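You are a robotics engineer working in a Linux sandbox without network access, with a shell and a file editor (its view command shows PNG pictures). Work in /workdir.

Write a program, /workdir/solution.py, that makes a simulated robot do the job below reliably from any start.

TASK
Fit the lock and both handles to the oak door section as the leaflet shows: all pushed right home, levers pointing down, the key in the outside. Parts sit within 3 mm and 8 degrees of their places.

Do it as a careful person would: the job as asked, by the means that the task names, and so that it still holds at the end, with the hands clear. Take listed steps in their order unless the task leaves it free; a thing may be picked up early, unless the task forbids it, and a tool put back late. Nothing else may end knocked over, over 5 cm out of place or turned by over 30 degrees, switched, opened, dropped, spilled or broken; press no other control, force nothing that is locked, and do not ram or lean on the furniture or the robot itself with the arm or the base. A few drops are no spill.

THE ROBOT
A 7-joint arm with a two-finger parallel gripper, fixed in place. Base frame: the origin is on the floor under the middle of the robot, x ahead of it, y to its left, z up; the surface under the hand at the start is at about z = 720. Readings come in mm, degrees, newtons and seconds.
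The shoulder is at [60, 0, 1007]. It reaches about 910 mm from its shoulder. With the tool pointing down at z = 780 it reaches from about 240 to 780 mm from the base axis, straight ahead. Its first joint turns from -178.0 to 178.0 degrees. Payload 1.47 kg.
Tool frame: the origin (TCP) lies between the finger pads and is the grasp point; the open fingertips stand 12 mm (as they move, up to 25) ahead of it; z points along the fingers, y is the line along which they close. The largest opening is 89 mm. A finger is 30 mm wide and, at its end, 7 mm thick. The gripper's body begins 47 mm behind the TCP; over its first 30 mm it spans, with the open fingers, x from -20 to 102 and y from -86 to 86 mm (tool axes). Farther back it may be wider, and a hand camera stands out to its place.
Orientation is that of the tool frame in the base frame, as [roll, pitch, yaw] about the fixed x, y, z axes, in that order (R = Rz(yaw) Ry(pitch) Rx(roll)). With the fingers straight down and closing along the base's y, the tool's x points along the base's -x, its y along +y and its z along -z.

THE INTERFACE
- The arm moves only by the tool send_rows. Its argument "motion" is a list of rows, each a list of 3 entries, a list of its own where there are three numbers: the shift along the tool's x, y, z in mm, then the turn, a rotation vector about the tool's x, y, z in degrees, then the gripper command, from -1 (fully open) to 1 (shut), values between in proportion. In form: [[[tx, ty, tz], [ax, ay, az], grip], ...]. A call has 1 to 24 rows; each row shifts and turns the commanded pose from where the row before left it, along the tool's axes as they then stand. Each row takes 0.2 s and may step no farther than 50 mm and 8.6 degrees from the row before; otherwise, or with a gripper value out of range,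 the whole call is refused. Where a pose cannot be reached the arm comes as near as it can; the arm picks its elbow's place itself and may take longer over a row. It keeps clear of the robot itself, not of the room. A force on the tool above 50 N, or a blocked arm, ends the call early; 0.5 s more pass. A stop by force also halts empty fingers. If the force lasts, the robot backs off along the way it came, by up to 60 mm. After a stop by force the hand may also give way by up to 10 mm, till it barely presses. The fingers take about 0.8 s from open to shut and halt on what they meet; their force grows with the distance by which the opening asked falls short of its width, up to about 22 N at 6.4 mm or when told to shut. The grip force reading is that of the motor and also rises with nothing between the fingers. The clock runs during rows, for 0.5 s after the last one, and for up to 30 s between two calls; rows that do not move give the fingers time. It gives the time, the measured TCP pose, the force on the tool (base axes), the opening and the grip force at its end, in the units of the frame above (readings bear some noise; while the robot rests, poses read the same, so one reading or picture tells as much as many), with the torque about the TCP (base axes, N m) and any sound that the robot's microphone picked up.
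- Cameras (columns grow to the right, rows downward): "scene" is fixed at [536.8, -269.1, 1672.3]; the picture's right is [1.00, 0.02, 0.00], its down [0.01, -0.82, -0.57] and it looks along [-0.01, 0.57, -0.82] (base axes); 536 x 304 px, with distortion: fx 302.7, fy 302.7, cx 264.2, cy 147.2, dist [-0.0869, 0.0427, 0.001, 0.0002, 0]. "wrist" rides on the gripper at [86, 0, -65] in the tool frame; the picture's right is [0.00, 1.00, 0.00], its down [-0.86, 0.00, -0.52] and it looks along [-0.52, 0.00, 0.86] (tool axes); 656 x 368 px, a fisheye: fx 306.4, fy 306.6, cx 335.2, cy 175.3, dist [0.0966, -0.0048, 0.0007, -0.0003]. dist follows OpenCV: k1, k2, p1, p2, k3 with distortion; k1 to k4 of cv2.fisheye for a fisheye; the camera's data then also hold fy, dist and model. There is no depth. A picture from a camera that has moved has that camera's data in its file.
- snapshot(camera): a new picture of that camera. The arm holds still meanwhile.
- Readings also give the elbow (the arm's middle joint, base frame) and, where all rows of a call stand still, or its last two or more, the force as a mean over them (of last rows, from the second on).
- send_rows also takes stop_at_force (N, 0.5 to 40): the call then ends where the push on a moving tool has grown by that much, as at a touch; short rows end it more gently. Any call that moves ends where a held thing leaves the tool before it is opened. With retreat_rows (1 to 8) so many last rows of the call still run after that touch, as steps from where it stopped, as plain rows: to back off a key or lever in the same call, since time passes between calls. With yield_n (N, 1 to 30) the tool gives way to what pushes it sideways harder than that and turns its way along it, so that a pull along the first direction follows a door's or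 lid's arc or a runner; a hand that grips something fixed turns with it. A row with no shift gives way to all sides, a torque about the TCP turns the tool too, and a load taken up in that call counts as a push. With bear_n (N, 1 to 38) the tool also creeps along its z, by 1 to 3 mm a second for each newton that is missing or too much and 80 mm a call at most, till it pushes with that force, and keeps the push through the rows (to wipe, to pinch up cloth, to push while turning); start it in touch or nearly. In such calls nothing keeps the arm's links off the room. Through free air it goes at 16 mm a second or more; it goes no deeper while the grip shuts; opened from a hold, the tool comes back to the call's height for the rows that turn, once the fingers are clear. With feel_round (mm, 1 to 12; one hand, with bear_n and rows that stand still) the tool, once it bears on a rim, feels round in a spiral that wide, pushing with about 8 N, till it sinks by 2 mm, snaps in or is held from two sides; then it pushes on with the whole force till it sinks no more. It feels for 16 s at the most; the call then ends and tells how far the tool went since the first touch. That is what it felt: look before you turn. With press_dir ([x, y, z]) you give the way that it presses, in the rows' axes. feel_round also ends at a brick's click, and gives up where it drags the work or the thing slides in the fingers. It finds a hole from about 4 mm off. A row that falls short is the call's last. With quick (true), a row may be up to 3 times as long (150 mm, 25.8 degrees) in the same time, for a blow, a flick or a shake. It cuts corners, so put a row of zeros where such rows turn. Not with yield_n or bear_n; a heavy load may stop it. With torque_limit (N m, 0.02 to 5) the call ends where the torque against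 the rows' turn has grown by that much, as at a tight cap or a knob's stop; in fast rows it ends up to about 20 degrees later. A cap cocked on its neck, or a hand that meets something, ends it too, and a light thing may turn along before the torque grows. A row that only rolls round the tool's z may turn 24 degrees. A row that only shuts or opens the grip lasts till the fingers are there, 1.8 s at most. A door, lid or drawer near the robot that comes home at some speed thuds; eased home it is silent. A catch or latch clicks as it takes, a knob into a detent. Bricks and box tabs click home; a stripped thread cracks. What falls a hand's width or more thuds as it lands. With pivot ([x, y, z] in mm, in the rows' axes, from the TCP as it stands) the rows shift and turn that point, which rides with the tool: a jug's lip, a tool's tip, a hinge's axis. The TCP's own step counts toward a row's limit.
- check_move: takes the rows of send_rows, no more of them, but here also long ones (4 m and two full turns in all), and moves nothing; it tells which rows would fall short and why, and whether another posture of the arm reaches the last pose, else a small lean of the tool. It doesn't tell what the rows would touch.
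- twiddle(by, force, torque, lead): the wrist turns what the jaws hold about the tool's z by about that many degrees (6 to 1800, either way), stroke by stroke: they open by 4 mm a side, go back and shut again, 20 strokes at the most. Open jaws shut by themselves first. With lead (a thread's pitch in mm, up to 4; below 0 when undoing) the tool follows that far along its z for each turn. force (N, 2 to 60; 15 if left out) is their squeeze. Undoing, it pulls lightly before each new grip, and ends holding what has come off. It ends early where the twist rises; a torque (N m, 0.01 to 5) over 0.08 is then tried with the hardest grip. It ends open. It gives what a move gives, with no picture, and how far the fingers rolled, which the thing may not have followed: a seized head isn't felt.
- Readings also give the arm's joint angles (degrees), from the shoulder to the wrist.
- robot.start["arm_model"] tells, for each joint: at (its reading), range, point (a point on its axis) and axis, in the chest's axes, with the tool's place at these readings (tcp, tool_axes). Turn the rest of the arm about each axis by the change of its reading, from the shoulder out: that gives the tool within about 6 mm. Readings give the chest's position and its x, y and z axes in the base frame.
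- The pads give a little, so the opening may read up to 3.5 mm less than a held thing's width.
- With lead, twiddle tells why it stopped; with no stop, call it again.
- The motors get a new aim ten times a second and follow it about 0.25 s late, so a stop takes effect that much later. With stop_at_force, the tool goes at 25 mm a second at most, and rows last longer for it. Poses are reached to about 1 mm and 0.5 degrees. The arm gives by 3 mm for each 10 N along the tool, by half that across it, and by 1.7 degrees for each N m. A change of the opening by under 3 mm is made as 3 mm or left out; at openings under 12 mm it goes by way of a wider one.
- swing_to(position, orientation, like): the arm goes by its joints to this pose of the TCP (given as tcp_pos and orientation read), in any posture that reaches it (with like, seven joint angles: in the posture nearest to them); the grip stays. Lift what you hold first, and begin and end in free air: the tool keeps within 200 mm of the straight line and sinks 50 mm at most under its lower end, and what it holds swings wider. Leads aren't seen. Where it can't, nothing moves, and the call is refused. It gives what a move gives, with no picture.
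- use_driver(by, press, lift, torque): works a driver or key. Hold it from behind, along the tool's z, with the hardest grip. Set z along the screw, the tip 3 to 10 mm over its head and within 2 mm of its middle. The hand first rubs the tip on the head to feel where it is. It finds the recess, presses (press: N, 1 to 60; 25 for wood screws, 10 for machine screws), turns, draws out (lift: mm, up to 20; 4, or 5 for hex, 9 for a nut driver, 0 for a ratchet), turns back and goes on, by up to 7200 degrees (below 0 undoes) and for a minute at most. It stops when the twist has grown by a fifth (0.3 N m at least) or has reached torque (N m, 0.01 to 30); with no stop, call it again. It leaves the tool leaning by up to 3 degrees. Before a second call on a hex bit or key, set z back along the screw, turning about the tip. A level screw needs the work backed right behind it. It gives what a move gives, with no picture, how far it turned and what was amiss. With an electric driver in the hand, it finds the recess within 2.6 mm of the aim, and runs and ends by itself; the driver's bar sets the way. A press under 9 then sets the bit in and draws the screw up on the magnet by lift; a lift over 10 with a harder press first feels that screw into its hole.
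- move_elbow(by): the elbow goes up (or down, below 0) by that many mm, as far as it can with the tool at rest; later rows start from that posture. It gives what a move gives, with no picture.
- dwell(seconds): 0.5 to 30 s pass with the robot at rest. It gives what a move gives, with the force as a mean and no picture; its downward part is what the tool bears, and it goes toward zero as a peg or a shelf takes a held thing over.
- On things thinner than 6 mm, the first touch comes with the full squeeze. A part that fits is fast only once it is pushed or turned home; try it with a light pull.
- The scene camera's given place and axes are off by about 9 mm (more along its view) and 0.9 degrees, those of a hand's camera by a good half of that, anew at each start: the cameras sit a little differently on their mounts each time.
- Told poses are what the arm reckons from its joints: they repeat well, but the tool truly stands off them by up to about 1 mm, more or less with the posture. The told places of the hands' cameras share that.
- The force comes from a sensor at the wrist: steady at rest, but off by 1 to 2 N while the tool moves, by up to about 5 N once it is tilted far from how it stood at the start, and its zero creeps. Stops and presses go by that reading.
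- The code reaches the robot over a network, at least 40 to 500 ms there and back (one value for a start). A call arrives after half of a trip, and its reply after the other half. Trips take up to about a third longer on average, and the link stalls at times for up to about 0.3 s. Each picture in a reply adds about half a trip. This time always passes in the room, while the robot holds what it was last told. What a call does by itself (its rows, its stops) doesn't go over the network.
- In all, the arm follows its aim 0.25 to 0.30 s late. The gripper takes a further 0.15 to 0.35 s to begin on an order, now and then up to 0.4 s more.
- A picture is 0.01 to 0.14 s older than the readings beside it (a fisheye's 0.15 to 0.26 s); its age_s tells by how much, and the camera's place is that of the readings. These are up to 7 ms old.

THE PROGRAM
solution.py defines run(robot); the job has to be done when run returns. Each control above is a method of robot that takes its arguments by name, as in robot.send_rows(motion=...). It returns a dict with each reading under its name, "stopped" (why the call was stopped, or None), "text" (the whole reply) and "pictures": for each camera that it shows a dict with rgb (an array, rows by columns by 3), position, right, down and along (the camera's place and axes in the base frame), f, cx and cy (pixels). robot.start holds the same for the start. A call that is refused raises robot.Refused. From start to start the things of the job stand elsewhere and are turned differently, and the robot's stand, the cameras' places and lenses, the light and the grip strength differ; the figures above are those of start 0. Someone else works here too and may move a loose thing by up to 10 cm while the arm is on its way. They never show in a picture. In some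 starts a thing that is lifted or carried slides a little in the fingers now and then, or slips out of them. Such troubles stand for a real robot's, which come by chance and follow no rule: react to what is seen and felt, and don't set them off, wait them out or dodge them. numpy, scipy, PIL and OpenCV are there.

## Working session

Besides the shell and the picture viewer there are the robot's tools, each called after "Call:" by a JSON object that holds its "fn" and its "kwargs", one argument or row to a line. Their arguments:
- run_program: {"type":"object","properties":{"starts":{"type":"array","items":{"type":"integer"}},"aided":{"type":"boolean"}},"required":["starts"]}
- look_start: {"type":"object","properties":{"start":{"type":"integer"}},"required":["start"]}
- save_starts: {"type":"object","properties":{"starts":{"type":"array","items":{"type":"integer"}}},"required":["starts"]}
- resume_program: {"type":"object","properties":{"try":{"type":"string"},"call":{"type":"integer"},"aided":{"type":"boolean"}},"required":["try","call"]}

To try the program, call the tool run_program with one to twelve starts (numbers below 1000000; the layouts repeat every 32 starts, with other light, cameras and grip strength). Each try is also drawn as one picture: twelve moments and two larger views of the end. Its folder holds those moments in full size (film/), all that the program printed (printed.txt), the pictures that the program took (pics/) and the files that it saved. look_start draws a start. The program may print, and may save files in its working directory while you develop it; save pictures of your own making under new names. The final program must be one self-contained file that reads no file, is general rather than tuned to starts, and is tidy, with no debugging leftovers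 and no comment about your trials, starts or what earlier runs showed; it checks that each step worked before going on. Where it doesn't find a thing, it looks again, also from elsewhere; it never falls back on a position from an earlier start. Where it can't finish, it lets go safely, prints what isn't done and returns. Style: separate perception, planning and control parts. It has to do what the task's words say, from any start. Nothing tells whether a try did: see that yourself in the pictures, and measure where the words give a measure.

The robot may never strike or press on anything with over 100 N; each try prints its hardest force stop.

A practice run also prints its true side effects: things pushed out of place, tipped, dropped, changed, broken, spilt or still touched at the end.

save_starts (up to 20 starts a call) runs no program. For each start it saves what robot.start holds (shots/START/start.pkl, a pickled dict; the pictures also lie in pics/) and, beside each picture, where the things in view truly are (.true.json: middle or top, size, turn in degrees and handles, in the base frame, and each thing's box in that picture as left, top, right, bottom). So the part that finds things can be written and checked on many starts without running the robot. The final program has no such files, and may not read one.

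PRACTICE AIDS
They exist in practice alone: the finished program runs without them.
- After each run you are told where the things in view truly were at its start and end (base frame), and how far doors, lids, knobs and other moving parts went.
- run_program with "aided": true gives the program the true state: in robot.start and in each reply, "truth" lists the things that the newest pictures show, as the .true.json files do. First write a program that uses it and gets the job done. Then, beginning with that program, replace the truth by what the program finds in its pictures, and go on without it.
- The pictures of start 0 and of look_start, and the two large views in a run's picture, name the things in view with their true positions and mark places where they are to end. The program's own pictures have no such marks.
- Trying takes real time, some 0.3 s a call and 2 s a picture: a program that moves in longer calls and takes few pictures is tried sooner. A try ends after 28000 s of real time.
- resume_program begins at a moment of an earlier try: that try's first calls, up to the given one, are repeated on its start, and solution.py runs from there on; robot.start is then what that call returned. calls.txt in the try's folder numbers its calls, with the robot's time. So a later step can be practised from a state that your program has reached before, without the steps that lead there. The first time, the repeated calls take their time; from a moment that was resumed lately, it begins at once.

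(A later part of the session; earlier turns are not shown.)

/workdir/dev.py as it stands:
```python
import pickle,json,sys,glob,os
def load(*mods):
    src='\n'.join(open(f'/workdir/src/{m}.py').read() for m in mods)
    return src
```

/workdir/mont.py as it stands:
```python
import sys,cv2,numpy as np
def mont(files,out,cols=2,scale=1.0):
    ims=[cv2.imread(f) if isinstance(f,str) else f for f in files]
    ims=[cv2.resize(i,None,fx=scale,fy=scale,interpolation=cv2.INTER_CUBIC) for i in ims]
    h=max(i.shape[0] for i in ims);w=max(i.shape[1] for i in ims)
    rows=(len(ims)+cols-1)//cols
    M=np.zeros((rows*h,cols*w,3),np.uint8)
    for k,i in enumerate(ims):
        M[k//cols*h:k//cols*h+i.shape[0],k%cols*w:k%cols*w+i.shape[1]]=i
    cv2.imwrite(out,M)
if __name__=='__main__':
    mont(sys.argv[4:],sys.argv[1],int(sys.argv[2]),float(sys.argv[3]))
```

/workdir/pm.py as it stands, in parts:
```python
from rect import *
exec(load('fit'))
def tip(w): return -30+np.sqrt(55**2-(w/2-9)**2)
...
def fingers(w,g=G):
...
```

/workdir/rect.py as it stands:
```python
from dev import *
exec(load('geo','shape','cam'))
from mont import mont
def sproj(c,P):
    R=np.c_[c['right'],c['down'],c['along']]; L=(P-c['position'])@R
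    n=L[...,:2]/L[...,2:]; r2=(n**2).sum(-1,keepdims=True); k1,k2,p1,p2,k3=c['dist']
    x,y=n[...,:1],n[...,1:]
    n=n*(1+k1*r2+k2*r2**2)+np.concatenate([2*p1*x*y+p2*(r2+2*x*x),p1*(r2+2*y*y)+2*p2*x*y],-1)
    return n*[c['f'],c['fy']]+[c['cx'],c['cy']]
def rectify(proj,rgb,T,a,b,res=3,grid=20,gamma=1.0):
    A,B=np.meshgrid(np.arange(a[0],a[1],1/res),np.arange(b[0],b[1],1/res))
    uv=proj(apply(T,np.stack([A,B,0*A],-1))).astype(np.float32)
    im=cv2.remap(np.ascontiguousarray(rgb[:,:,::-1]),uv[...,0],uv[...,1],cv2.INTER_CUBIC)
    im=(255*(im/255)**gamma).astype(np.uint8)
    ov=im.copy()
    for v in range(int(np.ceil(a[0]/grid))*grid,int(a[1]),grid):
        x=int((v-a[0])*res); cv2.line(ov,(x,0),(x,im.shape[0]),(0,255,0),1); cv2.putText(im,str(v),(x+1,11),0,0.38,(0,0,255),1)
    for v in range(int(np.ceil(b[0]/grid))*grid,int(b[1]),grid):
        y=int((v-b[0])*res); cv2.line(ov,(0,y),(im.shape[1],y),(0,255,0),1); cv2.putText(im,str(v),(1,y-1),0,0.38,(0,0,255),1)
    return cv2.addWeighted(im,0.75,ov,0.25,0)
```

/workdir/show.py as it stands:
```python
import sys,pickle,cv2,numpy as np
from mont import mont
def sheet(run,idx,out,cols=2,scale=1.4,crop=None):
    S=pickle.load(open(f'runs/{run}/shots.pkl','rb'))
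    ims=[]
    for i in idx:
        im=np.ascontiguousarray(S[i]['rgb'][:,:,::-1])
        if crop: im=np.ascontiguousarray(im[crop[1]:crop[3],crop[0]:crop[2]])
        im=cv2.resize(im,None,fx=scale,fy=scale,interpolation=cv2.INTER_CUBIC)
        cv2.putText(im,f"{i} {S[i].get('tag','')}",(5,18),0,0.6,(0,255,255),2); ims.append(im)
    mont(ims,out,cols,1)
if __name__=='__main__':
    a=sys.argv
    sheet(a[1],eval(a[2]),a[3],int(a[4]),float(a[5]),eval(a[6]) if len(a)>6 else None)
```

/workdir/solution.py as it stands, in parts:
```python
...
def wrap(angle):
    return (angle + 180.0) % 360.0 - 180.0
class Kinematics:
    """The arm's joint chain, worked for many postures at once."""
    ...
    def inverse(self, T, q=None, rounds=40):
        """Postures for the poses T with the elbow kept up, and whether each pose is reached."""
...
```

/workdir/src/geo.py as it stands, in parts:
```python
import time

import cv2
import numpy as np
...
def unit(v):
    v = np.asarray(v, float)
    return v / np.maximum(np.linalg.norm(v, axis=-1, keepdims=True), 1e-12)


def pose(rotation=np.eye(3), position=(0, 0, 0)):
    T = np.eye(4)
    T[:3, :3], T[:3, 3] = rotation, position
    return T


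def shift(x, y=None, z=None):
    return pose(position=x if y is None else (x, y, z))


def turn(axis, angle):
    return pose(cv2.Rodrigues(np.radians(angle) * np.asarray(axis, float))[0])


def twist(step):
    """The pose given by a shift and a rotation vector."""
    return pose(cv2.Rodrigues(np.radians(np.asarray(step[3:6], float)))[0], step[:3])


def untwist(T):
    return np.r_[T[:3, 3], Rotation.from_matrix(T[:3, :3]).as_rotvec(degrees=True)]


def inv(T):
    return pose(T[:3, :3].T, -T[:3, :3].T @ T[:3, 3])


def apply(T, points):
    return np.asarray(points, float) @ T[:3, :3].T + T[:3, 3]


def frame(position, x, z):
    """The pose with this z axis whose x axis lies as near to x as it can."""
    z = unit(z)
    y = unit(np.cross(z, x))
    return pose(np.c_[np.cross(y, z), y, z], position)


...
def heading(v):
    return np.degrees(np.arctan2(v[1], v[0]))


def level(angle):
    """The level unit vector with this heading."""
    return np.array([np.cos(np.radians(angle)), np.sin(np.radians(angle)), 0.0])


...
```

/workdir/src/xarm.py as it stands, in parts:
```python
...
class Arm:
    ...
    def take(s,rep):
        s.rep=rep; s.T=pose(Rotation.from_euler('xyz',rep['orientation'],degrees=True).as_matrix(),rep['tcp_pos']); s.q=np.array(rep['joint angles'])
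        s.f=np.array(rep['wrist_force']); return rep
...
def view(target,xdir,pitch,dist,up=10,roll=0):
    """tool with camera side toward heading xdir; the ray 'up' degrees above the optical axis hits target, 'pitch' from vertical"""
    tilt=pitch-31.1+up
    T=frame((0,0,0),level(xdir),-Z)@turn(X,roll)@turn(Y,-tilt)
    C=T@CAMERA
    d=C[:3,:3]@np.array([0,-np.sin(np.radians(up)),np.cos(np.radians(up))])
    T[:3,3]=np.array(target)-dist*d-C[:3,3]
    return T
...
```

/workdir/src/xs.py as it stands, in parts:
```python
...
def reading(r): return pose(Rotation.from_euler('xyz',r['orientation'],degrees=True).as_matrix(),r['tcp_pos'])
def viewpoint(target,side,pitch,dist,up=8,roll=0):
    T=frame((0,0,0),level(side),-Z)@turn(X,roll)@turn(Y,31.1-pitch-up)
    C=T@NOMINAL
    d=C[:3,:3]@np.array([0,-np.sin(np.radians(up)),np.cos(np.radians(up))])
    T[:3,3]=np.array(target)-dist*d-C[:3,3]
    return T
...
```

View /workdir/v/a.png

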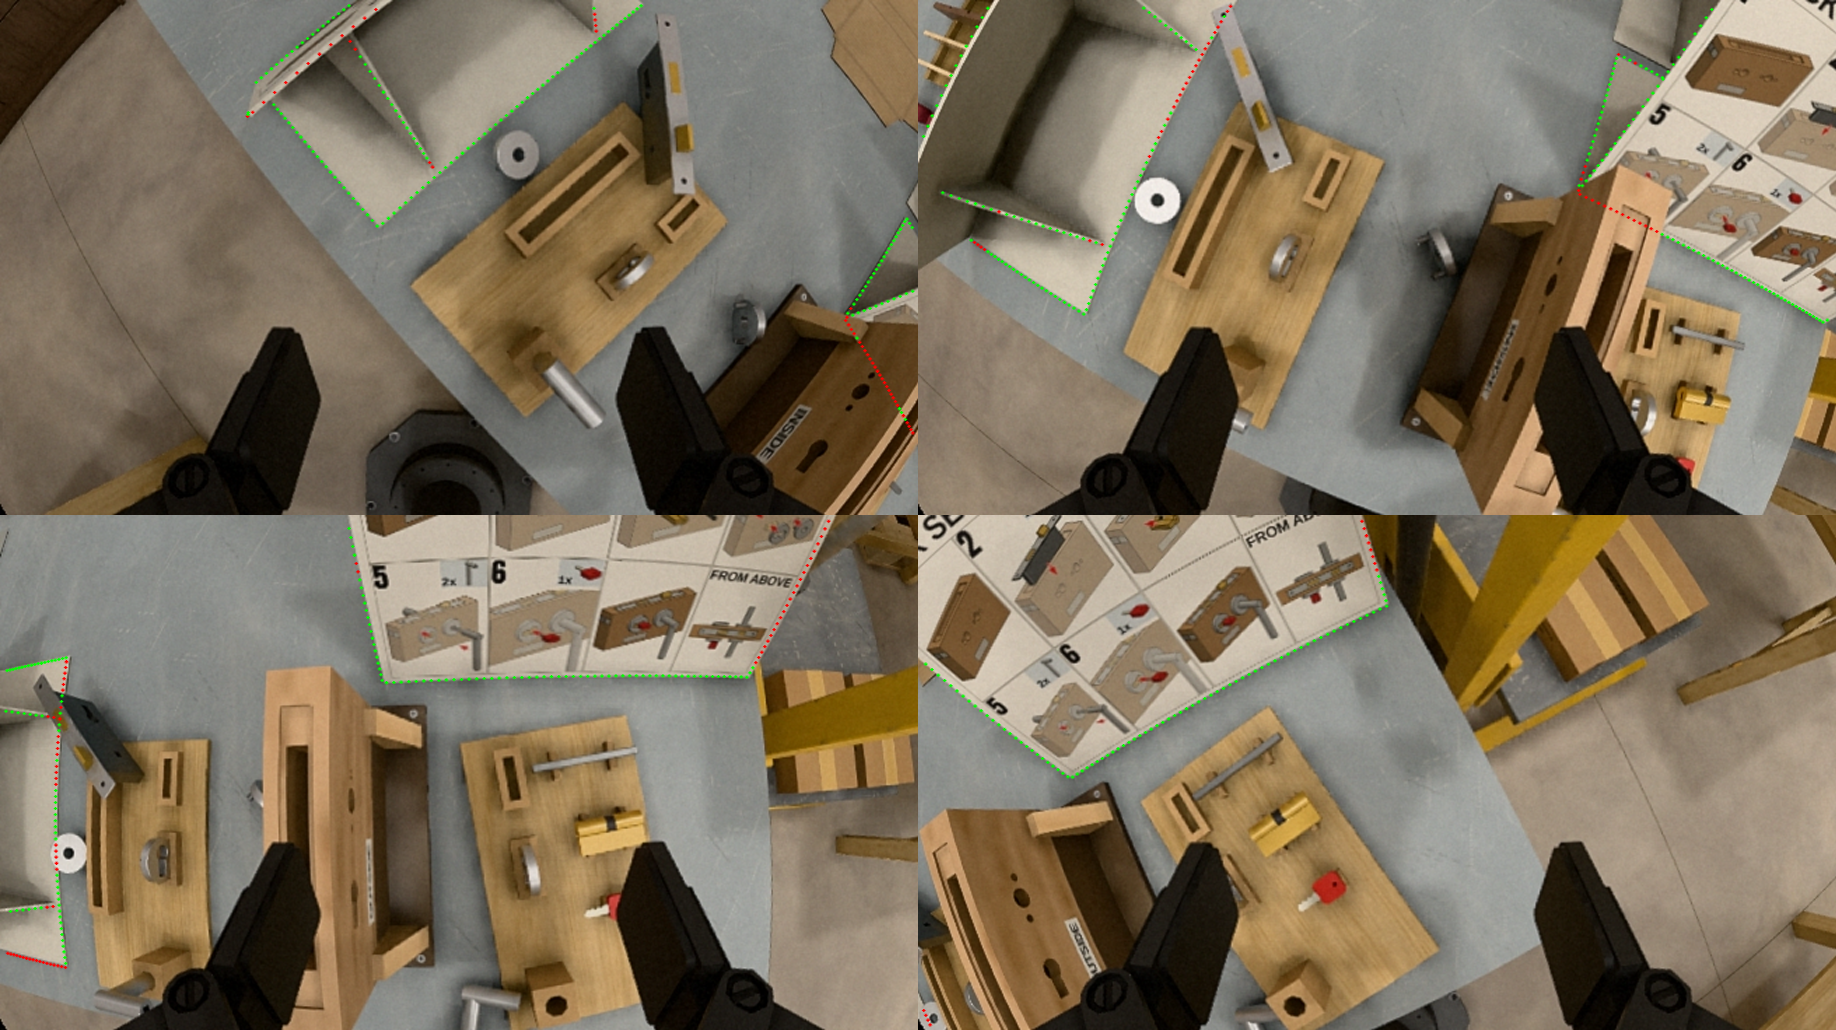

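```bash
cd /workdir; cp src/shape.py src/old_shape.py; cp src/cam.py src/old_cam.py; cp src/fit.py src/old_fit.py
sed -i "s/load('geo','shape','cam')/load('geo','old_shape','old_cam')/" rect.py; sed -i "s/load('fit')/load('old_fit')/" pm.py
python3 - <<'E'
s=open('src/geo.py').read()
s=s.replace("import time\n\nimport cv2","import itertools\nfrom functools import cached_property, lru_cache\n\nimport cv2")
open('src/geo.py','w').write(s)
E
cat > src/shape.py <<'E'
# =============================================================================
# Shapes: convex solids, with the edges that a camera sees on them
# =============================================================================

ALONG_X = pose(np.c_[Y, Z, X])      # a sketch in (y, z), drawn out along x
ALONG_Y = pose(np.c_[X, Z, Y])      # a sketch in (x, z), drawn out along y
ALONG_Z = np.eye(4)                 # a sketch in (x, y), drawn out along z
GREY, YELLOW, RED = range(3)        # kinds of colour; oak and brass count as yellow
VIEW_DIRECTIONS = np.array([np.sqrt(1 - z * z) * level(137.5 * k) + z * Z
                            for k, z in enumerate(np.linspace(-0.995, 0.995, 200))])


def rectangle(a0, a1, b0, b1):
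    return np.array([[a0, b0], [a1, b0], [a1, b1], [a0, b1]], float)


def arc(centre, radius, start=0.0, end=360.0, count=25):
    angles = np.radians(np.linspace(start, end, count))
    return np.array(centre) + radius * np.c_[np.cos(angles), np.sin(angles)]


def lift(sketch, height, plane):
    return apply(plane, np.c_[sketch, np.full(len(sketch), float(height))])


def dotted(corners, spacing):
    """Evenly spaced points on a line through these corners, and its tangents there."""
    steps = np.diff(corners, axis=0)
    run = np.r_[0, np.cumsum(np.linalg.norm(steps, axis=1))]
    count = max(1, round(run[-1] / spacing))
    at = (np.arange(count) + 0.5) / count * run[-1]
    piece = np.searchsorted(run, at) - 1
    tangents = unit(steps[piece])
    return corners[piece] + tangents * (at - run[piece])[:, None], tangents


class Solid:
    """A convex outline drawn out from low to high."""

    def __init__(self, sketch, low, high, plane):
        sides = unit(np.roll(sketch, -1, 0) - sketch) @ np.array([[0.0, -1], [1, 0]])
        sides *= np.sign(np.sum(sides * (sketch - sketch.mean(0)), 1))[:, None]
        bottom, top = lift(sketch, low, plane), lift(sketch, high, plane)
        self.normals = np.r_[np.c_[sides, np.zeros(len(sides))], [-Z, Z]] @ plane[:3, :3].T
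        self.offsets = -np.sum(self.normals * np.r_[bottom, bottom[:1], top[:1]], 1)
        self.corners = np.r_[bottom, top]
        self.centre = self.corners.mean(0)
        self.radius = np.linalg.norm(self.corners - self.centre, axis=1).max()
        self.edges = [np.array(ends) for k in range(len(sketch))
                      for ends in ((bottom[k - 1], bottom[k]), (top[k - 1], top[k]), (bottom[k], top[k]))]

    @cached_property
    def outline(self):
        spacing = np.clip(self.radius / 8, 4, 10)
        return np.concatenate([self.corners] + [dotted(ends, spacing)[0] for ends in self.edges])

    def distance(self, points):
        """How far the points are from it at least; below zero inside."""
        return (points @ self.normals.T + self.offsets).max(-1)

    def hides(self, eye, rays, slack=0.25):
        """Which of the rays from the eye pass through it before they end."""
        rate = rays @ self.normals.T
        with np.errstate(divide="ignore", invalid="ignore"):
            at = -(self.normals @ eye + self.offsets + slack) / rate
        return np.where(rate < 0, at, 0).max(1) < np.where(rate >= 0, at, 1).min(1)


class Shape:
    """Solids, and sample points on the edges that show in pictures."""

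    def __init__(self, spacing=5.0, colour=GREY):
        self.spacing, self.colour = spacing, colour
        self.solids, self.rods, self.templates = [], [], {}
        self.points, self.tangents = np.zeros((2, 0, 3))

    def line(self, corners, spacing=None):
        points, tangents = dotted(np.array(corners, float), spacing or self.spacing)
        self.points, self.tangents = np.r_[self.points, points], np.r_[self.tangents, tangents]
        return self

    def mark(self, sketch, height, plane=ALONG_Z, spacing=None):
        """A closed outline on a face."""
        return self.line(lift(np.r_[sketch, sketch[:1]], height, plane), spacing)

    def prism(self, sketch, low, high, plane=ALONG_Z, edges=True):
        self.solids.append(Solid(np.array(sketch, float), *sorted((low, high)), plane))
        for ends in self.solids[-1].edges if edges else ():
            self.line(ends)
        return self

    def box(self, x0, x1, y0, y1, z0, z1, edges=True):
        return self.prism(rectangle(x0, x1, y0, y1), z0, z1, edges=edges)

    def rod(self, centre, radius, low, high, plane, rims=(True, True)):
        """A round rod; where its sides show depends on the view."""
        self.prism(arc(centre, radius, count=17)[:-1], low, high, plane, edges=False)
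        for height in itertools.compress((low, high), rims):
            self.mark(arc(centre, radius, count=49), height, plane)
        self.rods.append((plane @ shift(*centre, 0), radius, low, high))
        return self

    @cached_property
    def outline(self):
        return np.concatenate([solid.outline for solid in self.solids])

    @cached_property
    def centre(self):
        return (self.outline.min(0) + self.outline.max(0)) / 2

    @cached_property
    def radius(self):
        return np.linalg.norm(self.outline - self.centre, axis=1).max()

    @cached_property
    def core(self):
        """Points well inside, which show the shape's own colour from any side."""
        return np.concatenate([0.3 * solid.centre + 0.7 * solid.corners[np.linspace(0, len(solid.corners) - 1, 8).astype(int)]
                               for solid in self.solids[:2]])

    def edges(self, eye):
        """Edge points and their tangents for an eye at this place."""
        points, tangents = [self.points], [self.tangents]
        for plane, radius, low, high in self.rods:
            local = apply(inv(plane), eye)
            spread = np.degrees(np.arccos(min(1.0, radius / max(np.hypot(*local[:2]), 1e-6))))
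            for side in (-spread, spread):
                ends = apply(plane, radius * level(heading(local) + side) + np.outer((low, high), Z))
                on_side, along = dotted(ends, self.spacing)
                points.append(on_side)
                tangents.append(along)
        return np.concatenate(points), np.concatenate(tangents)

    def template(self, view, count=64):
        """A fixed number of the edge points that show from one of the VIEW_DIRECTIONS, with their tangents."""
        if view not in self.templates:
            eye = self.centre + 400 * VIEW_DIRECTIONS[view]
            points, tangents = self.edges(eye)
            shown = np.flatnonzero(~self.hides(eye, points) & (np.abs(tangents @ VIEW_DIRECTIONS[view]) < 0.9))
            self.templates[view] = np.stack([points, tangents])[:, shown[np.linspace(0, len(shown) - 1, count).astype(int)]]
        return self.templates[view]

    def hides(self, eye, points):
        """Which of the points lie behind a solid, seen from the eye."""
        hidden = np.zeros(len(points), bool)
        rays = points - eye
        ways = unit(rays)
        for solid in self.solids:
            towards = solid.centre - eye
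            near = np.flatnonzero(towards @ towards - (ways @ towards) ** 2 < solid.radius ** 2)
            if len(near):
                hidden[near] |= solid.hides(eye, rays[near])
        return hidden

    def distance(self, points, limit):
        """How near the points come to the solids, if nearer than limit."""
        points = points[np.linalg.norm(points - self.centre, axis=1) < self.radius + limit]
        for solid in self.solids if len(points) else ():
            near = points[np.linalg.norm(points - solid.centre, axis=1) < solid.radius + max(limit, 0)]
            if len(near):
                limit = min(limit, solid.distance(near).min())
        return limit


class Thing:
    """A shape at a pose."""

    def __init__(self, shape, T):
        self.shape, self.T = shape, T

    @property
    def centre(self):
        return apply(self.T, self.shape.centre)

    def distance(self, points, limit):
        return self.shape.distance(apply(inv(self.T), points), limit)

    def clearance(self, other, limit):
        """The gap to another thing, if less than limit; below zero where they overlap."""
        if np.linalg.norm(self.centre - other.centre) > self.shape.radius + other.shape.radius + limit:
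            return limit
        limit = self.distance(apply(other.T, other.shape.outline), limit)
        return other.distance(apply(self.T, self.shape.outline), limit)
E
cat > src/models.py <<'E'
# =============================================================================
# Models of the hand and of the things on the bench
# =============================================================================

FULL_OPENING = 88.8
BOARD_THICKNESS = 8.6
DOOR_HEIGHT = 190.0                 # from the bench to the door's upper edge


def fingertip(opening):
    """How far the fingertips stand ahead of the TCP; they swing on an arc."""
    return np.sqrt(55.0 ** 2 - (opening / 2 - 9) ** 2) - 30


def add_fingers(shape, opening):
    tip, pad = fingertip(opening), opening / 2
    for side in (-1, 1):
        shape.box(-15, 15, side * pad, side * (pad + 7.5), tip - 42, tip, edges=False)
        shape.box(-10.5, 10.5, side * (pad + 3), side * (pad + 13), tip - 42, tip - 11, edges=False)
        link = np.array([[pad + 3, tip - 44], [pad + 21, tip - 38], [pad + 50, tip - 68], [pad + 50, tip - 88], [10, -85]])
        shape.prism(link * (side, 1), -15, 15, ALONG_X, edges=False)
    return shape


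@lru_cache(maxsize=None)
def fingers_shape(opening):
    return add_fingers(Shape(), opening)


@lru_cache(maxsize=None)
def hand_shape(opening):
    """The whole hand; all but the fingers is some mm oversize."""
    shape = add_fingers(Shape(), opening)
    shape.box(-25, 25, -57, 57, -85, -44, edges=False).box(-42, 42, -54, 54, -160, -80, edges=False)
    shape.box(-63, -30, -30, 30, -130, -80, edges=False)
    shape.prism(arc((0, 0), 48, count=9)[:-1], -300, -160, edges=False)
    return shape.prism([[30, -142], [121, -113], [121, -57], [67, -57], [30, -112]], -20, 20, ALONG_Y, edges=False)


def keyhole(centre, radius, end, half):
    """The profile of a lock cylinder, its stem towards -x."""
    neck = np.degrees(np.arcsin(half / radius))
    return np.r_[arc(centre, radius, neck - 180, 180 - neck, 33), [[end, centre[1] + half], [end, centre[1] - half]]]


def door_shape():
    """Origin on the upper edge; x towards the spindle's end, y from the outside to the inside."""
    shape = Shape(5, YELLOW).box(-119.7, 119.7, -22.1, 22.1, -115.2, 0).box(-120, 120, -22, 22, -180, -115, edges=False)
    shape.box(-135, 135, -64.8, 64.8, -DOOR_HEIGHT, -179.5).mark(rectangle(-95.5, 95.5, -11.2, 11.2), 0)
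    for side in (-1, 1):
        for outline in (arc((36, -50), 8.7), arc((17, -50), 3.25), arc((55, -50), 3.25), keyhole((-30, -50), 9.2, -55.3, 5.75)):
            shape.mark(outline, side * 22.1, ALONG_Y, 2.5)
        shape.mark(rectangle(-65.3, 5.3, -106.5, -88), side * 22.1, ALONG_Y)
        gusset = np.array([[22.1, -89.9], [31.9, -89.9], [60.5, -179.5], [22.1, -179.5]]) * (side, 1)
        shape.prism(gusset, 89.7, 112.2, ALONG_X).prism(gusset, -112.2, -89.7, ALONG_X)
    return shape


def board_shape(row):
    """A parts board with a lever block and two disc slots in a row at this y; origin on its top."""
    shape = Shape(5, YELLOW).box(-154.8, 154.8, -89.9, 89.9, -BOARD_THICKNESS, 0).box(-124.8, -85.1, row - 19.8, row + 19.8, 0, 56.5)
    shape.mark(arc((-105, row), 10.3, 22.5, 382.5, 9), 56.5, spacing=2.5)
    for x in (20, 110):
        shape.box(x - 30.1, x + 30.1, row - 13.2, row + 13.2, 0, 12.2).mark(rectangle(x - 21.9, x + 21.9, row - 5.2, row + 5.2), 12.2)
    return shape


def lock_board_shape():
    return board_shape(-45).box(-49.7, 109.9, 33.8, 66.8, 0, 28).mark(rectangle(-40.8, 101, 42.2, 58.4), 28)


def cylinder_board_shape():
    shape = board_shape(45).box(-44, -26, -56, -28, 0, 14.5, edges=False)
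    for x0, x1, y in ((19, 61, -60), (19, 61, -20), (98, 128, -60), (98, 128, 0)):
        shape.box(x0, x1, y - 4, y + 4, 0, 17.5, edges=False)
    return shape


def leaflet_shape(depth, height):
    """A leaflet on its stand; origin on the bench, the printed side towards -y."""
    foot, top = -depth / 2, depth / 2 - 37
    shape = Shape(8).prism([[foot, 0], [top, height], [top + 3, height - 2], [foot + 4, 0]], -210, 210, ALONG_X, edges=False)
    shape.box(-210, 210, foot, -foot, 0, 1.5, edges=False)
    shape.line([[-210, foot, 2], [-210, top, height], [210, top, height], [210, foot, 2], [-210, foot, 2]])
    shape.line([[-210, foot + 6, 2], [-210, -foot, 2], [210, -foot, 2], [210, foot + 6, 2]])
    rib = [[-foot - 10, 2], [foot + 0.72 * (top - foot) + 4, 0.72 * height], [foot + 5, 2]]
    for x in (-126, 126):
        shape.prism(rib, x - 1, x + 1, ALONG_X, edges=False).line(lift(np.array(rib[:2]), x, ALONG_X))
    return shape


def lock_shape():
    """Origin on the middle of the faceplate, the latch towards +x."""
    shape = Shape(4).box(-94.7, 94.7, -11, 11, -2.5, 0).box(-69.8, 69.8, -6.5, 6.5, -74, -2.5)
    shape.prism([[-6.3, 0], [6.3, 0], [6.3, 12.7], [2.5, 12.7]], 32, 56.2, ALONG_X).mark(rectangle(-38, -4.3, -4.9, 4.9), 0)
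    return shape.mark(arc((-83.2, 0), 2.2), 0, spacing=2).mark(arc((83.2, 0), 2.2), 0, spacing=2)


def cylinder_shape():
    """Origin in the middle of the round part, the stem towards -x."""
    shape = Shape(2, YELLOW).rod((0, 0), 8.27, -32.8, 32.8, ALONG_Y).box(-24.6, -6.7, -32.8, 32.8, -4.87, 4.87)
    for side in (-1, 1):
        shape.line(lift(arc((0, 0), 8.27, -140, 140), side * 4.7, ALONG_Y))
        shape.mark(rectangle(-6.25, 2.3, -1.1, 1.1), side * 32.8, ALONG_Y, 1)
    return shape


def spindle_shape():
    return Shape(3).box(-3.9, 3.9, -54.9, 54.9, -3.9, 3.9)


def plate_shape():
    shape = Shape(2.5).rod((0, 0), 24.7, -4.8, 4.8, ALONG_Y)
    for y in (-4.8, 4.8):
        shape.mark(keyhole((7.6, 0), 9.45, -17, 6), y, ALONG_Y)
    return shape


def rose_shape():
    """Origin on the face that meets the door, the pegs towards +y."""
    shape = Shape(2.5).rod((0, 0), 24.7, -9.8, 0, ALONG_Y)
    for x in (-19.2, 19.2):
        shape.rod((x, 0), 2.75, 0, 12.4, ALONG_Y)
    return shape.mark(arc((0, 0), 7.1), 0, ALONG_Y).mark(arc((0, 0), 7.1), -9.8, ALONG_Y)


def lever_shape():
    """Origin at the socket's mouth, which faces +y; the grip points along -z."""
    shape = Shape(3).rod((0, 0), 9.3, -58.3, 0, ALONG_Y).rod((0, -46.6), 9.1, -114.5, -9.3, ALONG_Z, (True, False))
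    return shape.mark(rectangle(-4.4, 4.4, -4.4, 4.4), 0, ALONG_Y, 2)


def key_shape():
    """Origin at the shoulder, the blade towards +y."""
    corners = (((7, -5.5), 0), ((-7, -5.5), 90), ((-7, -21.4), 180), ((7, -21.4), 270))
    bow = np.concatenate([arc(centre, 5.45, angle, angle + 90, 4) for centre, angle in corners])
    shape = Shape(2, RED).prism(bow, -3.9, 3.9, edges=False).prism(bow * 0.9 - (0, 1.3), -3, 3, edges=False)
    for z in (-3.9, 3.9):
        shape.mark(bow, z).mark(arc((0, -19.7), 2.1), z)
    shape.box(-4.3, 4.4, 0, 25.4, -1, 1, edges=False).line([[4.5, 0, 0], [4.5, 4, 0]])
    return shape.line([[-4.3, 0, 0], [-4.3, 22.4, 0], [0, 25.4, 0]])
E
cat > src/cam.py <<'E'
# =============================================================================
# Perception: pictures, and fitting shapes to the edges in them
# =============================================================================

EDGE_WAYS = 8                       # edges are sorted into so many directions
BORDER = 100                        # blank pixels round the maps of edges


class Mount:
    """Where the hand camera sits in the tool frame; fits correct it."""

    def __init__(self, T):
        self.T = T


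class Picture:
    """A picture of the hand camera, with the tool's pose and opening at that moment."""

    def __init__(self, data, tool, opening, mount):
        self.rgb, self.tool, self.mount, self.maps = data["rgb"], tool, mount, {}
        self.fingers = Thing(fingers_shape(round(opening)), tool)
        self.focal, self.centre = np.array([data["f"], data["fy"]]), np.array([data["cx"], data["cy"]])
        self.distortion = np.r_[np.array(data["dist"], float)[::-1], 1]
        self.size = np.array(self.rgb.shape[1::-1])
        opponent = np.array([[0.33, 0.34, 0.33], [0.8, -0.8, 0], [0.45, 0.45, -0.9]], np.float32)
        tones = self.rgb.astype(np.float32) @ opponent.T
        self.tones = cv2.GaussianBlur(tones * np.float32(140 / np.percentile(tones[..., 0], 75)), (0, 0), 0.6)

    @property
    def camera(self):
        return self.tool @ self.mount.T

    @property
    def eye(self):
        return self.camera[:3, 3]

    def pixels(self, local):
        """Pixels of points that are given in the camera's frame."""
        off_axis = np.hypot(local[..., 0], local[..., 1]) + 1e-9
        angle = np.arctan2(off_axis, local[..., 2])
        radius = angle * np.polyval(self.distortion, angle * angle)
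        return local[..., :2] * (radius / off_axis)[..., None] * self.focal + self.centre

    def project(self, points):
        return self.pixels(apply(inv(self.camera), points))

    def sample(self, pixels):
        pixels = np.asarray(pixels, np.float32)
        return cv2.remap(self.tones, pixels[..., 0], pixels[..., 1], cv2.INTER_LINEAR, borderMode=cv2.BORDER_REPLICATE)

    def visible(self, points, things):
        """Which points are in the picture, with neither the fingers nor one of the things before them."""
        pixels = self.project(points)
        seen = np.all((pixels >= 3) & (pixels <= self.size - 4), -1)
        for thing in [self.fingers, *things]:
            local, index = inv(thing.T), np.flatnonzero(seen)
            if len(index):
                seen[index] = ~thing.shape.hides(apply(local, self.eye), apply(local, points[index]))
        return seen

    def evidence(self, scale):
        """Maps, shrunk by scale: of edges in each direction, and of how ill each kind of colour suits."""
        if scale not in self.maps:
            tones = cv2.resize(self.tones, None, fx=1 / scale, fy=1 / scale, interpolation=cv2.INTER_AREA)
            gx, gy = (cv2.Scharr(tones, -1, *way, scale=1 / 16) for way in ((1, 0), (0, 1)))
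            doubled = ((gy + -1j * gx) ** 2).sum(2) / (np.abs(tones[..., 0]) / 120 + 0.15)
            strength = np.abs(doubled) / (np.abs(doubled) + 14.0 ** 2)
            layers = [strength * np.cos(np.angle(doubled) - 2 * np.pi * k / EDGE_WAYS).clip(0) ** 2 for k in range(EDGE_WAYS)]
            layers = np.array([cv2.GaussianBlur(cv2.dilate(layer, np.ones((3, 3))), (0, 0), 0.8) for layer in layers])
            layers = np.r_[layers - 0.8 * layers.mean(0), -2 * np.moveaxis(colour_misfit(tones), -1, 0)]
            free = np.ones(tones.shape[:2], np.uint8)
            for solid in self.fingers.shape.solids:
                outline = self.project(apply(self.tool, solid.outline)) / scale
                cv2.fillConvexPoly(free, cv2.convexHull(outline.astype(np.int32)), 0)
            layers = (60 * layers * cv2.erode(free, np.ones((7, 7)))).astype(np.int8)
            self.maps[scale] = np.pad(layers, ((0, 0), (BORDER, BORDER), (BORDER, BORDER)))
        return self.maps[scale]


def colour_misfit(tones):
    """From 0 to 1, how ill these tones suit GREY, YELLOW and RED."""
    red, yellow = (tones[..., k] / (tones[..., 0] + 15) for k in (1, 2))
    return np.stack([(yellow - 0.25) / 0.2, (0.3 - yellow) / 0.15, (0.45 - red) / 0.2], -1).clip(0, 1)
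E
sed -n '/^class Edges/,$p' src/old_cam.py | sed 's/self.picture.sample(self.picture.tones, /self.picture.sample(/; s/picture.camera\[:3, 3\]/picture.eye/' | (echo; echo; cat) >> src/cam.py
cat > src/fit.py <<'E'
def fit(things, pictures, others=(), give=(10,) * 6, reaches=(8, 4, 2.5), mount_give=(1e-4,) * 6):
    """Move the things until their edges lie on those in the pictures.

    give tells how far they may be from where they are now: six spreads along and about their
    own axes. With mount_give, the camera's place on the hand is corrected as well.
    """
    moving = [*things, pictures[0].mount]
    begun = [item.T for item in moving]
    stiffness = 1 / np.r_[np.tile(give, len(things)), mount_give] ** 2.0
    for reach in reaches:
        found = [(k, Edges(picture, thing, [t for t in (*things, *others) if t is not thing], reach))
                 for picture in pictures for k, thing in enumerate(things)]
        found = [(k, edges) for k, edges in found if len(edges.points)]
        for spread in np.geomspace(0.7 * reach, max(0.25 * reach, 0.6), 4):
            drift = np.concatenate([untwist(inv(T) @ item.T) for T, item in zip(begun, moving)])
            H, g = np.diag(stiffness), -stiffness * drift
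            for k, edges in found:
                ways, trust = edges.misses(spread)
                J = np.concatenate(edges.slopes(), 1)
                slots = np.r_[6 * k:6 * k + 6, -6:0]
                weight = trust / max(0.7, 0.5 * spread) ** 2
                H[np.ix_(slots, slots)] += J.T @ (J * weight[:, None])
                g[slots] += J.T @ (weight * ways)
            for item, step in zip(moving, np.linalg.solve(H, g).reshape(-1, 6)):
                item.T = item.T @ twist(step)


def support(thing, pictures, others=()):
    """From 0 to 1, how well the pictures bear the thing out, by its edges and its colour."""
    others = [other for other in others if other is not thing]
    trust, misfit = [], [np.zeros(1)]
    core = apply(thing.T, thing.shape.core)
    for picture in pictures:
        trust.append(Edges(picture, thing, others, 2).misses(1.0)[1])
        tones = picture.sample(picture.project(core)[None])[0]
        misfit.append(colour_misfit(tones)[picture.visible(core, others), thing.shape.colour])
    trust = np.concatenate(trust)
    return trust.sum() / (len(trust) + 20) * (1 - 0.6 * np.concatenate(misfit).mean())


def best_pictures(points, pictures, others, count):
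    """For each point, the pictures that show it best: near, and not at their rim."""
    costs = []
    for picture in pictures:
        off_centre = np.abs(picture.project(points) / picture.size - 0.5).max(1)
        cost = np.linalg.norm(points - picture.eye, axis=1) * (1 + 8 * (off_centre - 0.4).clip(0))
        costs.append(np.where(picture.visible(points, others), cost, np.inf))
    return [[pictures[k] for k in np.argsort(cost)[:count] if cost[k] < 800] for cost in np.transpose(costs)]


def match(shape, poses, spot, moves, picture):
    """How well the shape matches the picture, for each move away from spot and each of the poses there."""
    centres = spot + poses[:, :3, :3] @ shape.centre + poses[:, :3, 3]
    middle = centres.mean(0)
    views = np.argmax(np.einsum("nji,nj->ni", poses[:, :3, :3], picture.eye - centres) @ VIEW_DIRECTIONS.T, 1)
    points, tangents = np.stack([shape.template(view) for view in views], 1) @ poses[:, :3, :3].transpose(0, 2, 1)
    core = shape.core @ poses[:, :3, :3].transpose(0, 2, 1)
    points = np.concatenate([points, core], 1) + spot + poses[:, None, :3, 3]
    pixels = picture.project(points)
    along = picture.project(points[:, :tangents.shape[1]] + tangents) - pixels[:, :tangents.shape[1]]
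    layer = np.round(np.arctan2(along[..., 1], along[..., 0]) / np.pi * EDGE_WAYS).astype(int) % EDGE_WAYS
    layer = np.c_[layer, np.full(core.shape[:2], EDGE_WAYS + shape.colour)]
    scale = int(np.clip(round(search_step(shape) * picture.focal[0] / np.linalg.norm(middle - picture.eye) / 2.4), 1, 5))
    maps = picture.evidence(scale)
    cell = np.clip(np.round((pixels + 0.5) / scale - 0.5).astype(int) + BORDER, 0, np.array(maps.shape[:0:-1]) - 1)
    index = np.ravel_multi_index((layer, cell[..., 1], cell[..., 0]), maps.shape)
    steps = np.round((picture.project(middle + moves) - picture.project(middle)) / scale).astype(int) @ (1, maps.shape[2])
    return np.array([maps.take(index + step, mode="clip").sum(1) for step in steps]) / (60 * tangents.shape[1])


def search_step(shape):
    return np.clip(shape.radius / 12, 3.75, 15)


def search(shape, poses, spots, pictures, others, count):
    """The likeliest poses of the shape, each one of the given poses moved to within CELL / 2 of a spot."""
    steps = round(CELL / search_step(shape))
    moves = np.array([(a, b, 0) for a, b in itertools.product(((np.arange(steps) + 0.5) / steps - 0.5) * CELL, repeat=2)])
    height = np.mean(poses[:, 2, :3] @ shape.centre + poses[:, 2, 3])
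    found = []
    for spot, views in zip(spots, best_pictures(spots + height * Z, pictures, others, 4)):
        if views:
            scores = sum(match(shape, poses, spot, moves, picture) for picture in views) / (len(views) + 0.5)
            for k in np.argsort(-scores.max(0))[:count]:
                found.append((scores[:, k].max(), shift(spot + moves[scores[:, k].argmax()]) @ poses[k]))
    chosen = []
    for score, T in sorted(found, key=lambda entry: -entry[0])[:40 * count]:
        if len(chosen) < count and not any(alike(shape, T, other) for _, other in chosen):
            chosen.append((score, T))
    return chosen


def alike(shape, A, B):
    """Whether a fit from either pose would end at the same one."""
    distance = np.linalg.norm(apply(A, shape.centre) - apply(B, shape.centre))
    return distance < 3 * search_step(shape) and np.trace(A[:3, :3].T @ B[:3, :3]) > 1 + 2 * np.cos(np.radians(20))


CELL = 60.0


def resting(shape, attitudes, step, span=360):
    """Poses of the shape at rest on z = 0 with its centre over the origin, turned round in steps."""
    poses = []
    for attitude in attitudes:
        centre = apply(attitude, shape.centre)
        grounded = shift(-centre[0], -centre[1], -apply(attitude, shape.outline)[:, 2].min()) @ attitude
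        poses += [turn(Z, angle) @ grounded for angle in np.arange(0, span, step)]
    return np.array(poses)


def spots_round(centre, radius):
    steps = np.arange(-(radius // CELL), radius // CELL + 1) * CELL
    return np.array([centre + (a, b, 0) for a, b in itertools.product(steps, steps) if np.hypot(a, b) <= radius])
E
cat > lab.py <<'E'
from dev import *
import time
from mont import mont
MODS=['geo','shape','models','cam','fit']
exec(load(*MODS))
np.set_printoptions(suppress=True,linewidth=170,precision=2)
NOMINAL=twist([86.2,0,-64.3,-24.38,-24.35,87.6])
def pictures(run,mount=None):
    S=pickle.load(open(f'runs/{run}/shots.pkl','rb')); m=Mount(NOMINAL.copy() if mount is None else mount)
    return [Picture(s,s['T'],s['width'],m) for s in S],S
def draw(p,things,scale=2,crop=None,others=(),label=''):
    im=cv2.resize(np.ascontiguousarray(p.rgb[:,:,::-1]),None,fx=scale,fy=scale,interpolation=cv2.INTER_CUBIC)
    for t in things:
        e=Edges(p,t,[o for o in list(things)+list(others) if o is not t],2)
        if not len(e.points): continue
        w,tr=e.misses(1.0)
        for o,k in zip(e.origin,tr):
            cv2.circle(im,tuple((((o+0.5)*scale-0.5)*16).astype(int)),16,(0,255,0) if k>0.35 else (0,0,255),-1,cv2.LINE_AA,4)
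    if crop is not None: im=np.ascontiguousarray(im[int(max(0,crop[1])*scale):int(crop[3]*scale),int(max(0,crop[0])*scale):int(crop[2]*scale)])
    if label and im.size: cv2.putText(im,str(label),(4,16),0,0.55,(0,255,255),2)
    return im
def truths(S):
    seen={}
    for s in S:
        for t in s.get('truth') or []: seen[(t['name'],tuple(t['centre']))]=t
    return list(seen.values())
E
cat > t12.py <<'E'
from lab import *
P,S=pictures('015_start1')
door=door_shape(); t0=time.time()
spots=spots_round(np.array([60,0,720.]),700); spots=spots[(np.hypot(spots[:,0]-60,spots[:,1])>300)&(spots[:,0]>-100)]
r=search(door,resting(door,[np.eye(4)],7.5),spots,P[2:6],[],6); print(time.time()-t0,len(spots))
for s,T in r:
    t=Thing(door,T); fit([t],P[2:6],reaches=(14,7,3)); print(round(s,2),T[:3,3],round(heading(T[:,0])),'->',t.T[:3,3],round(heading(t.T[:,0]),1),round(support(t,P[2:6]),2))
print(time.time()-t0)
E
python3 t12.py
```

```text
0.3698086738586426 208
0.29 [367.5 427.5 910. ] 45 -> [370.6  437.97 902.22] 45.4 0.64
0.28 [367.5 427.5 910. ] -135 -> [370.48 437.64 902.41] -134.6 0.58
0.17 [322.5 457.5 910. ] 60 -> [324.65 456.38 915.02] 64.0 0.16
0.16 [382.5 382.5 910. ] 53 -> [383.68 385.06 909.04] 52.7 0.16
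0.15 [382.5 382.5 910. ] -120 -> [383.27 387.4  915.75] -120.1 0.13
0.15 [322.5 457.5 910. ] -120 -> [323.35 459.34 910.94] -114.7 0.15
0.7750859260559082
```

```bash
cd /workdir; python3 - <<'E'
s=open('src/xs.py').read().split('def run')[0]
s+='''def run(robot):
    np.set_printoptions(suppress=True,linewidth=150)
    K=Kinematics(robot.start); shots=[]; P=[]; mount=Mount(NOMINAL.copy())
    def look(T,tag):
        q,ok=K.inverse(T)
        r=robot.swing_to(position=T[:3,3].tolist(),orientation=Rotation.from_matrix(T[:3,:3]).as_euler('xyz',degrees=True).tolist(),like=q[0].tolist())
        r=robot.send_rows(motion=[[[0,0,0],[0,0,0],-1]]); T=reading(r)
        s=robot.snapshot(camera='wrist'); c=dict(s['pictures']['wrist']); c.update(T=T,width=r['width'],truth=s.get('truth'),tag=tag); shots.append(c)
        P.append(Picture(c,T,r['width'],mount))
    base=K.shoulder*[1,1,0]+720*Z
    a0=np.clip(heading(np.array(robot.start['tcp_pos'])-base),0,50)
    for az in (a0-28,a0,a0+28): look(viewpoint(base+480*level(az),az,-12,500),'find')
    door=door_shape(); spots=spots_round(base,700); spots=spots[np.linalg.norm(spots-base,axis=1)>300]
    c=[Thing(door,T) for s,T in search(door,resting(door,[np.eye(4)],7.5),spots,P,[],4)]
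    for t in c: fit([t],P,reaches=(14,7,3))
    sup=[support(t,P) for t in c]; d=c[int(np.argmax(sup))]; yaw=heading(d.T[:,0]); print(np.round(sup,2),d.T[:3,3].round(),yaw)
    if abs(wrap(yaw-heading(d.T[:3,3]-base)))>90: yaw+=180; print('FLIPPED')
    D=shift(d.T[0,3],d.T[1,3],720)@turn(Z,yaw)
    for y in (-340,-120,120,340): look(viewpoint(apply(D,(-110,y,0)),yaw,5,400),'near')
    for y in (340,120,-120,-340): look(viewpoint(apply(D,(150,y,0)),yaw,-14,410),'far')
    for k in (-1,1):
        for x,side,pitch,dist in ((-20,100,25,270),(20,65,50,230)):
            look(viewpoint(apply(D,(x,k*22,140)),yaw+k*side,pitch,dist),'door')
        look(viewpoint(apply(D,(0,0,190)),yaw,0,260),'top') if k<0 else None
    pickle.dump(shots,open('shots.pkl','wb'))
'''
open('src/xs.py','w').write(s)
E
cat src/{geo,shape,models,cam,fit,kin,xs}.py > solution.py
```

```text
(no output)
```

Call:
{"fn": "run_program", "kwargs": {
  "starts": [3],
  "aided": true
}}

```text
start 3: the program crashed; ended at 19 s after 13 calls; force stops 0; side effects: none; picture: runs/016_start3/film.png
truly, at the start (base frame, mm): sash lock middle [512.0, 298.0, 772.0], turned -95.0 degrees; square spindle middle [563.0, -392.0, 747.0], turned -89.0 degrees; lock cylinder middle [488.0, -403.0, 751.0], turned -89.0 degrees; lever rose middle [372.0, 133.0, 731.0], turned 95.0 degrees; keyhole plate middle [494.0, 204.0, 754.0], turned -95.0 degrees; steel lever middle [278.0, 54.0, 729.0], turned 40.0 degrees; lever rose middle [265.0, -223.0, 745.0], turned -4.0 degrees; keyhole plate middle [466.0, -318.0, 754.0], turned -89.0 degrees; steel lever middle [364.0, -235.0, 734.0], turned -4.0 degrees; door key middle [413.0, -392.0, 747.0], turned -89.0 degrees; leaflet middle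 [500.0, 501.0, 838.0], turned 180.0 degrees; lock board middle [478.0, 251.0, 752.0], turned -95.0 degrees
truly, at the end (base frame, mm): sash lock middle [512.0, 298.0, 772.0], turned -95.0 degrees; square spindle middle [563.0, -392.0, 747.0], turned -89.0 degrees; lock cylinder middle [488.0, -403.0, 751.0], turned -89.0 degrees; lever rose middle [372.0, 133.0, 731.0], turned 95.0 degrees; keyhole plate middle [494.0, 204.0, 754.0], turned -95.0 degrees; steel lever middle [278.0, 54.0, 729.0], turned 40.0 degrees; lever rose middle [265.0, -223.0, 745.0], turned -4.0 degrees; keyhole plate middle [466.0, -318.0, 754.0], turned -89.0 degrees; steel lever middle [364.0, -235.0, 734.0], turned -4.0 degrees; door key middle [413.0, -392.0, 747.0], turned -89.0 degrees; cylinder board middle [447.0, -364.0, 752.0], turned -89.0 degrees
[0.55 0.52 0.27 0.15] [468. -47. 905.] -0.2539878300891256
Traceback (most recent call last):
  File "solution.py", line 729, in run
    for y in (-340,-120,120,340): look(viewpoint(apply(D,(-110,y,0)),yaw,5,400),'near')
                                  ~~~~^^^^^^^^^^^^^^^^^^^^^^^^^^^^^^^^^^^^^^^^^^^^^^^^^
  File "solution.py", line 716, in look
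    r=robot.swing_to(position=T[:3,3].tolist(),orientation=Rotation.from_matrix(T[:3,:3]).as_euler('xyz',degrees=True).tolist(),like=q[0].tolist())
Refused: it found no way there; nothing moved
```

```bash
cd /workdir; r=$(ls runs | tail -1); python3 show.py $r "range(16)" v/a.png 4 0.75
```

```text
Traceback (most recent call last):
  File "/workdir/show.py", line 14, in <module>
    sheet(a[1],eval(a[2]),a[3],int(a[4]),float(a[5]),eval(a[6]) if len(a)>6 else None)
    ~~~~~^^^^^^^^^^^^^^^^^^^^^^^^^^^^^^^^^^^^^^^^^^^^^^^^^^^^^^^^^^^^^^^^^^^^^^^^^^^^^
  File "/workdir/show.py", line 4, in sheet
    S=pickle.load(open(f'runs/{run}/shots.pkl','rb'))
                  ~~~~^^^^^^^^^^^^^^^^^^^^^^^^^^^^^^
FileNotFoundError: [Errno 2] No such file or directory: 'runs/016_start3/shots.pkl'
```

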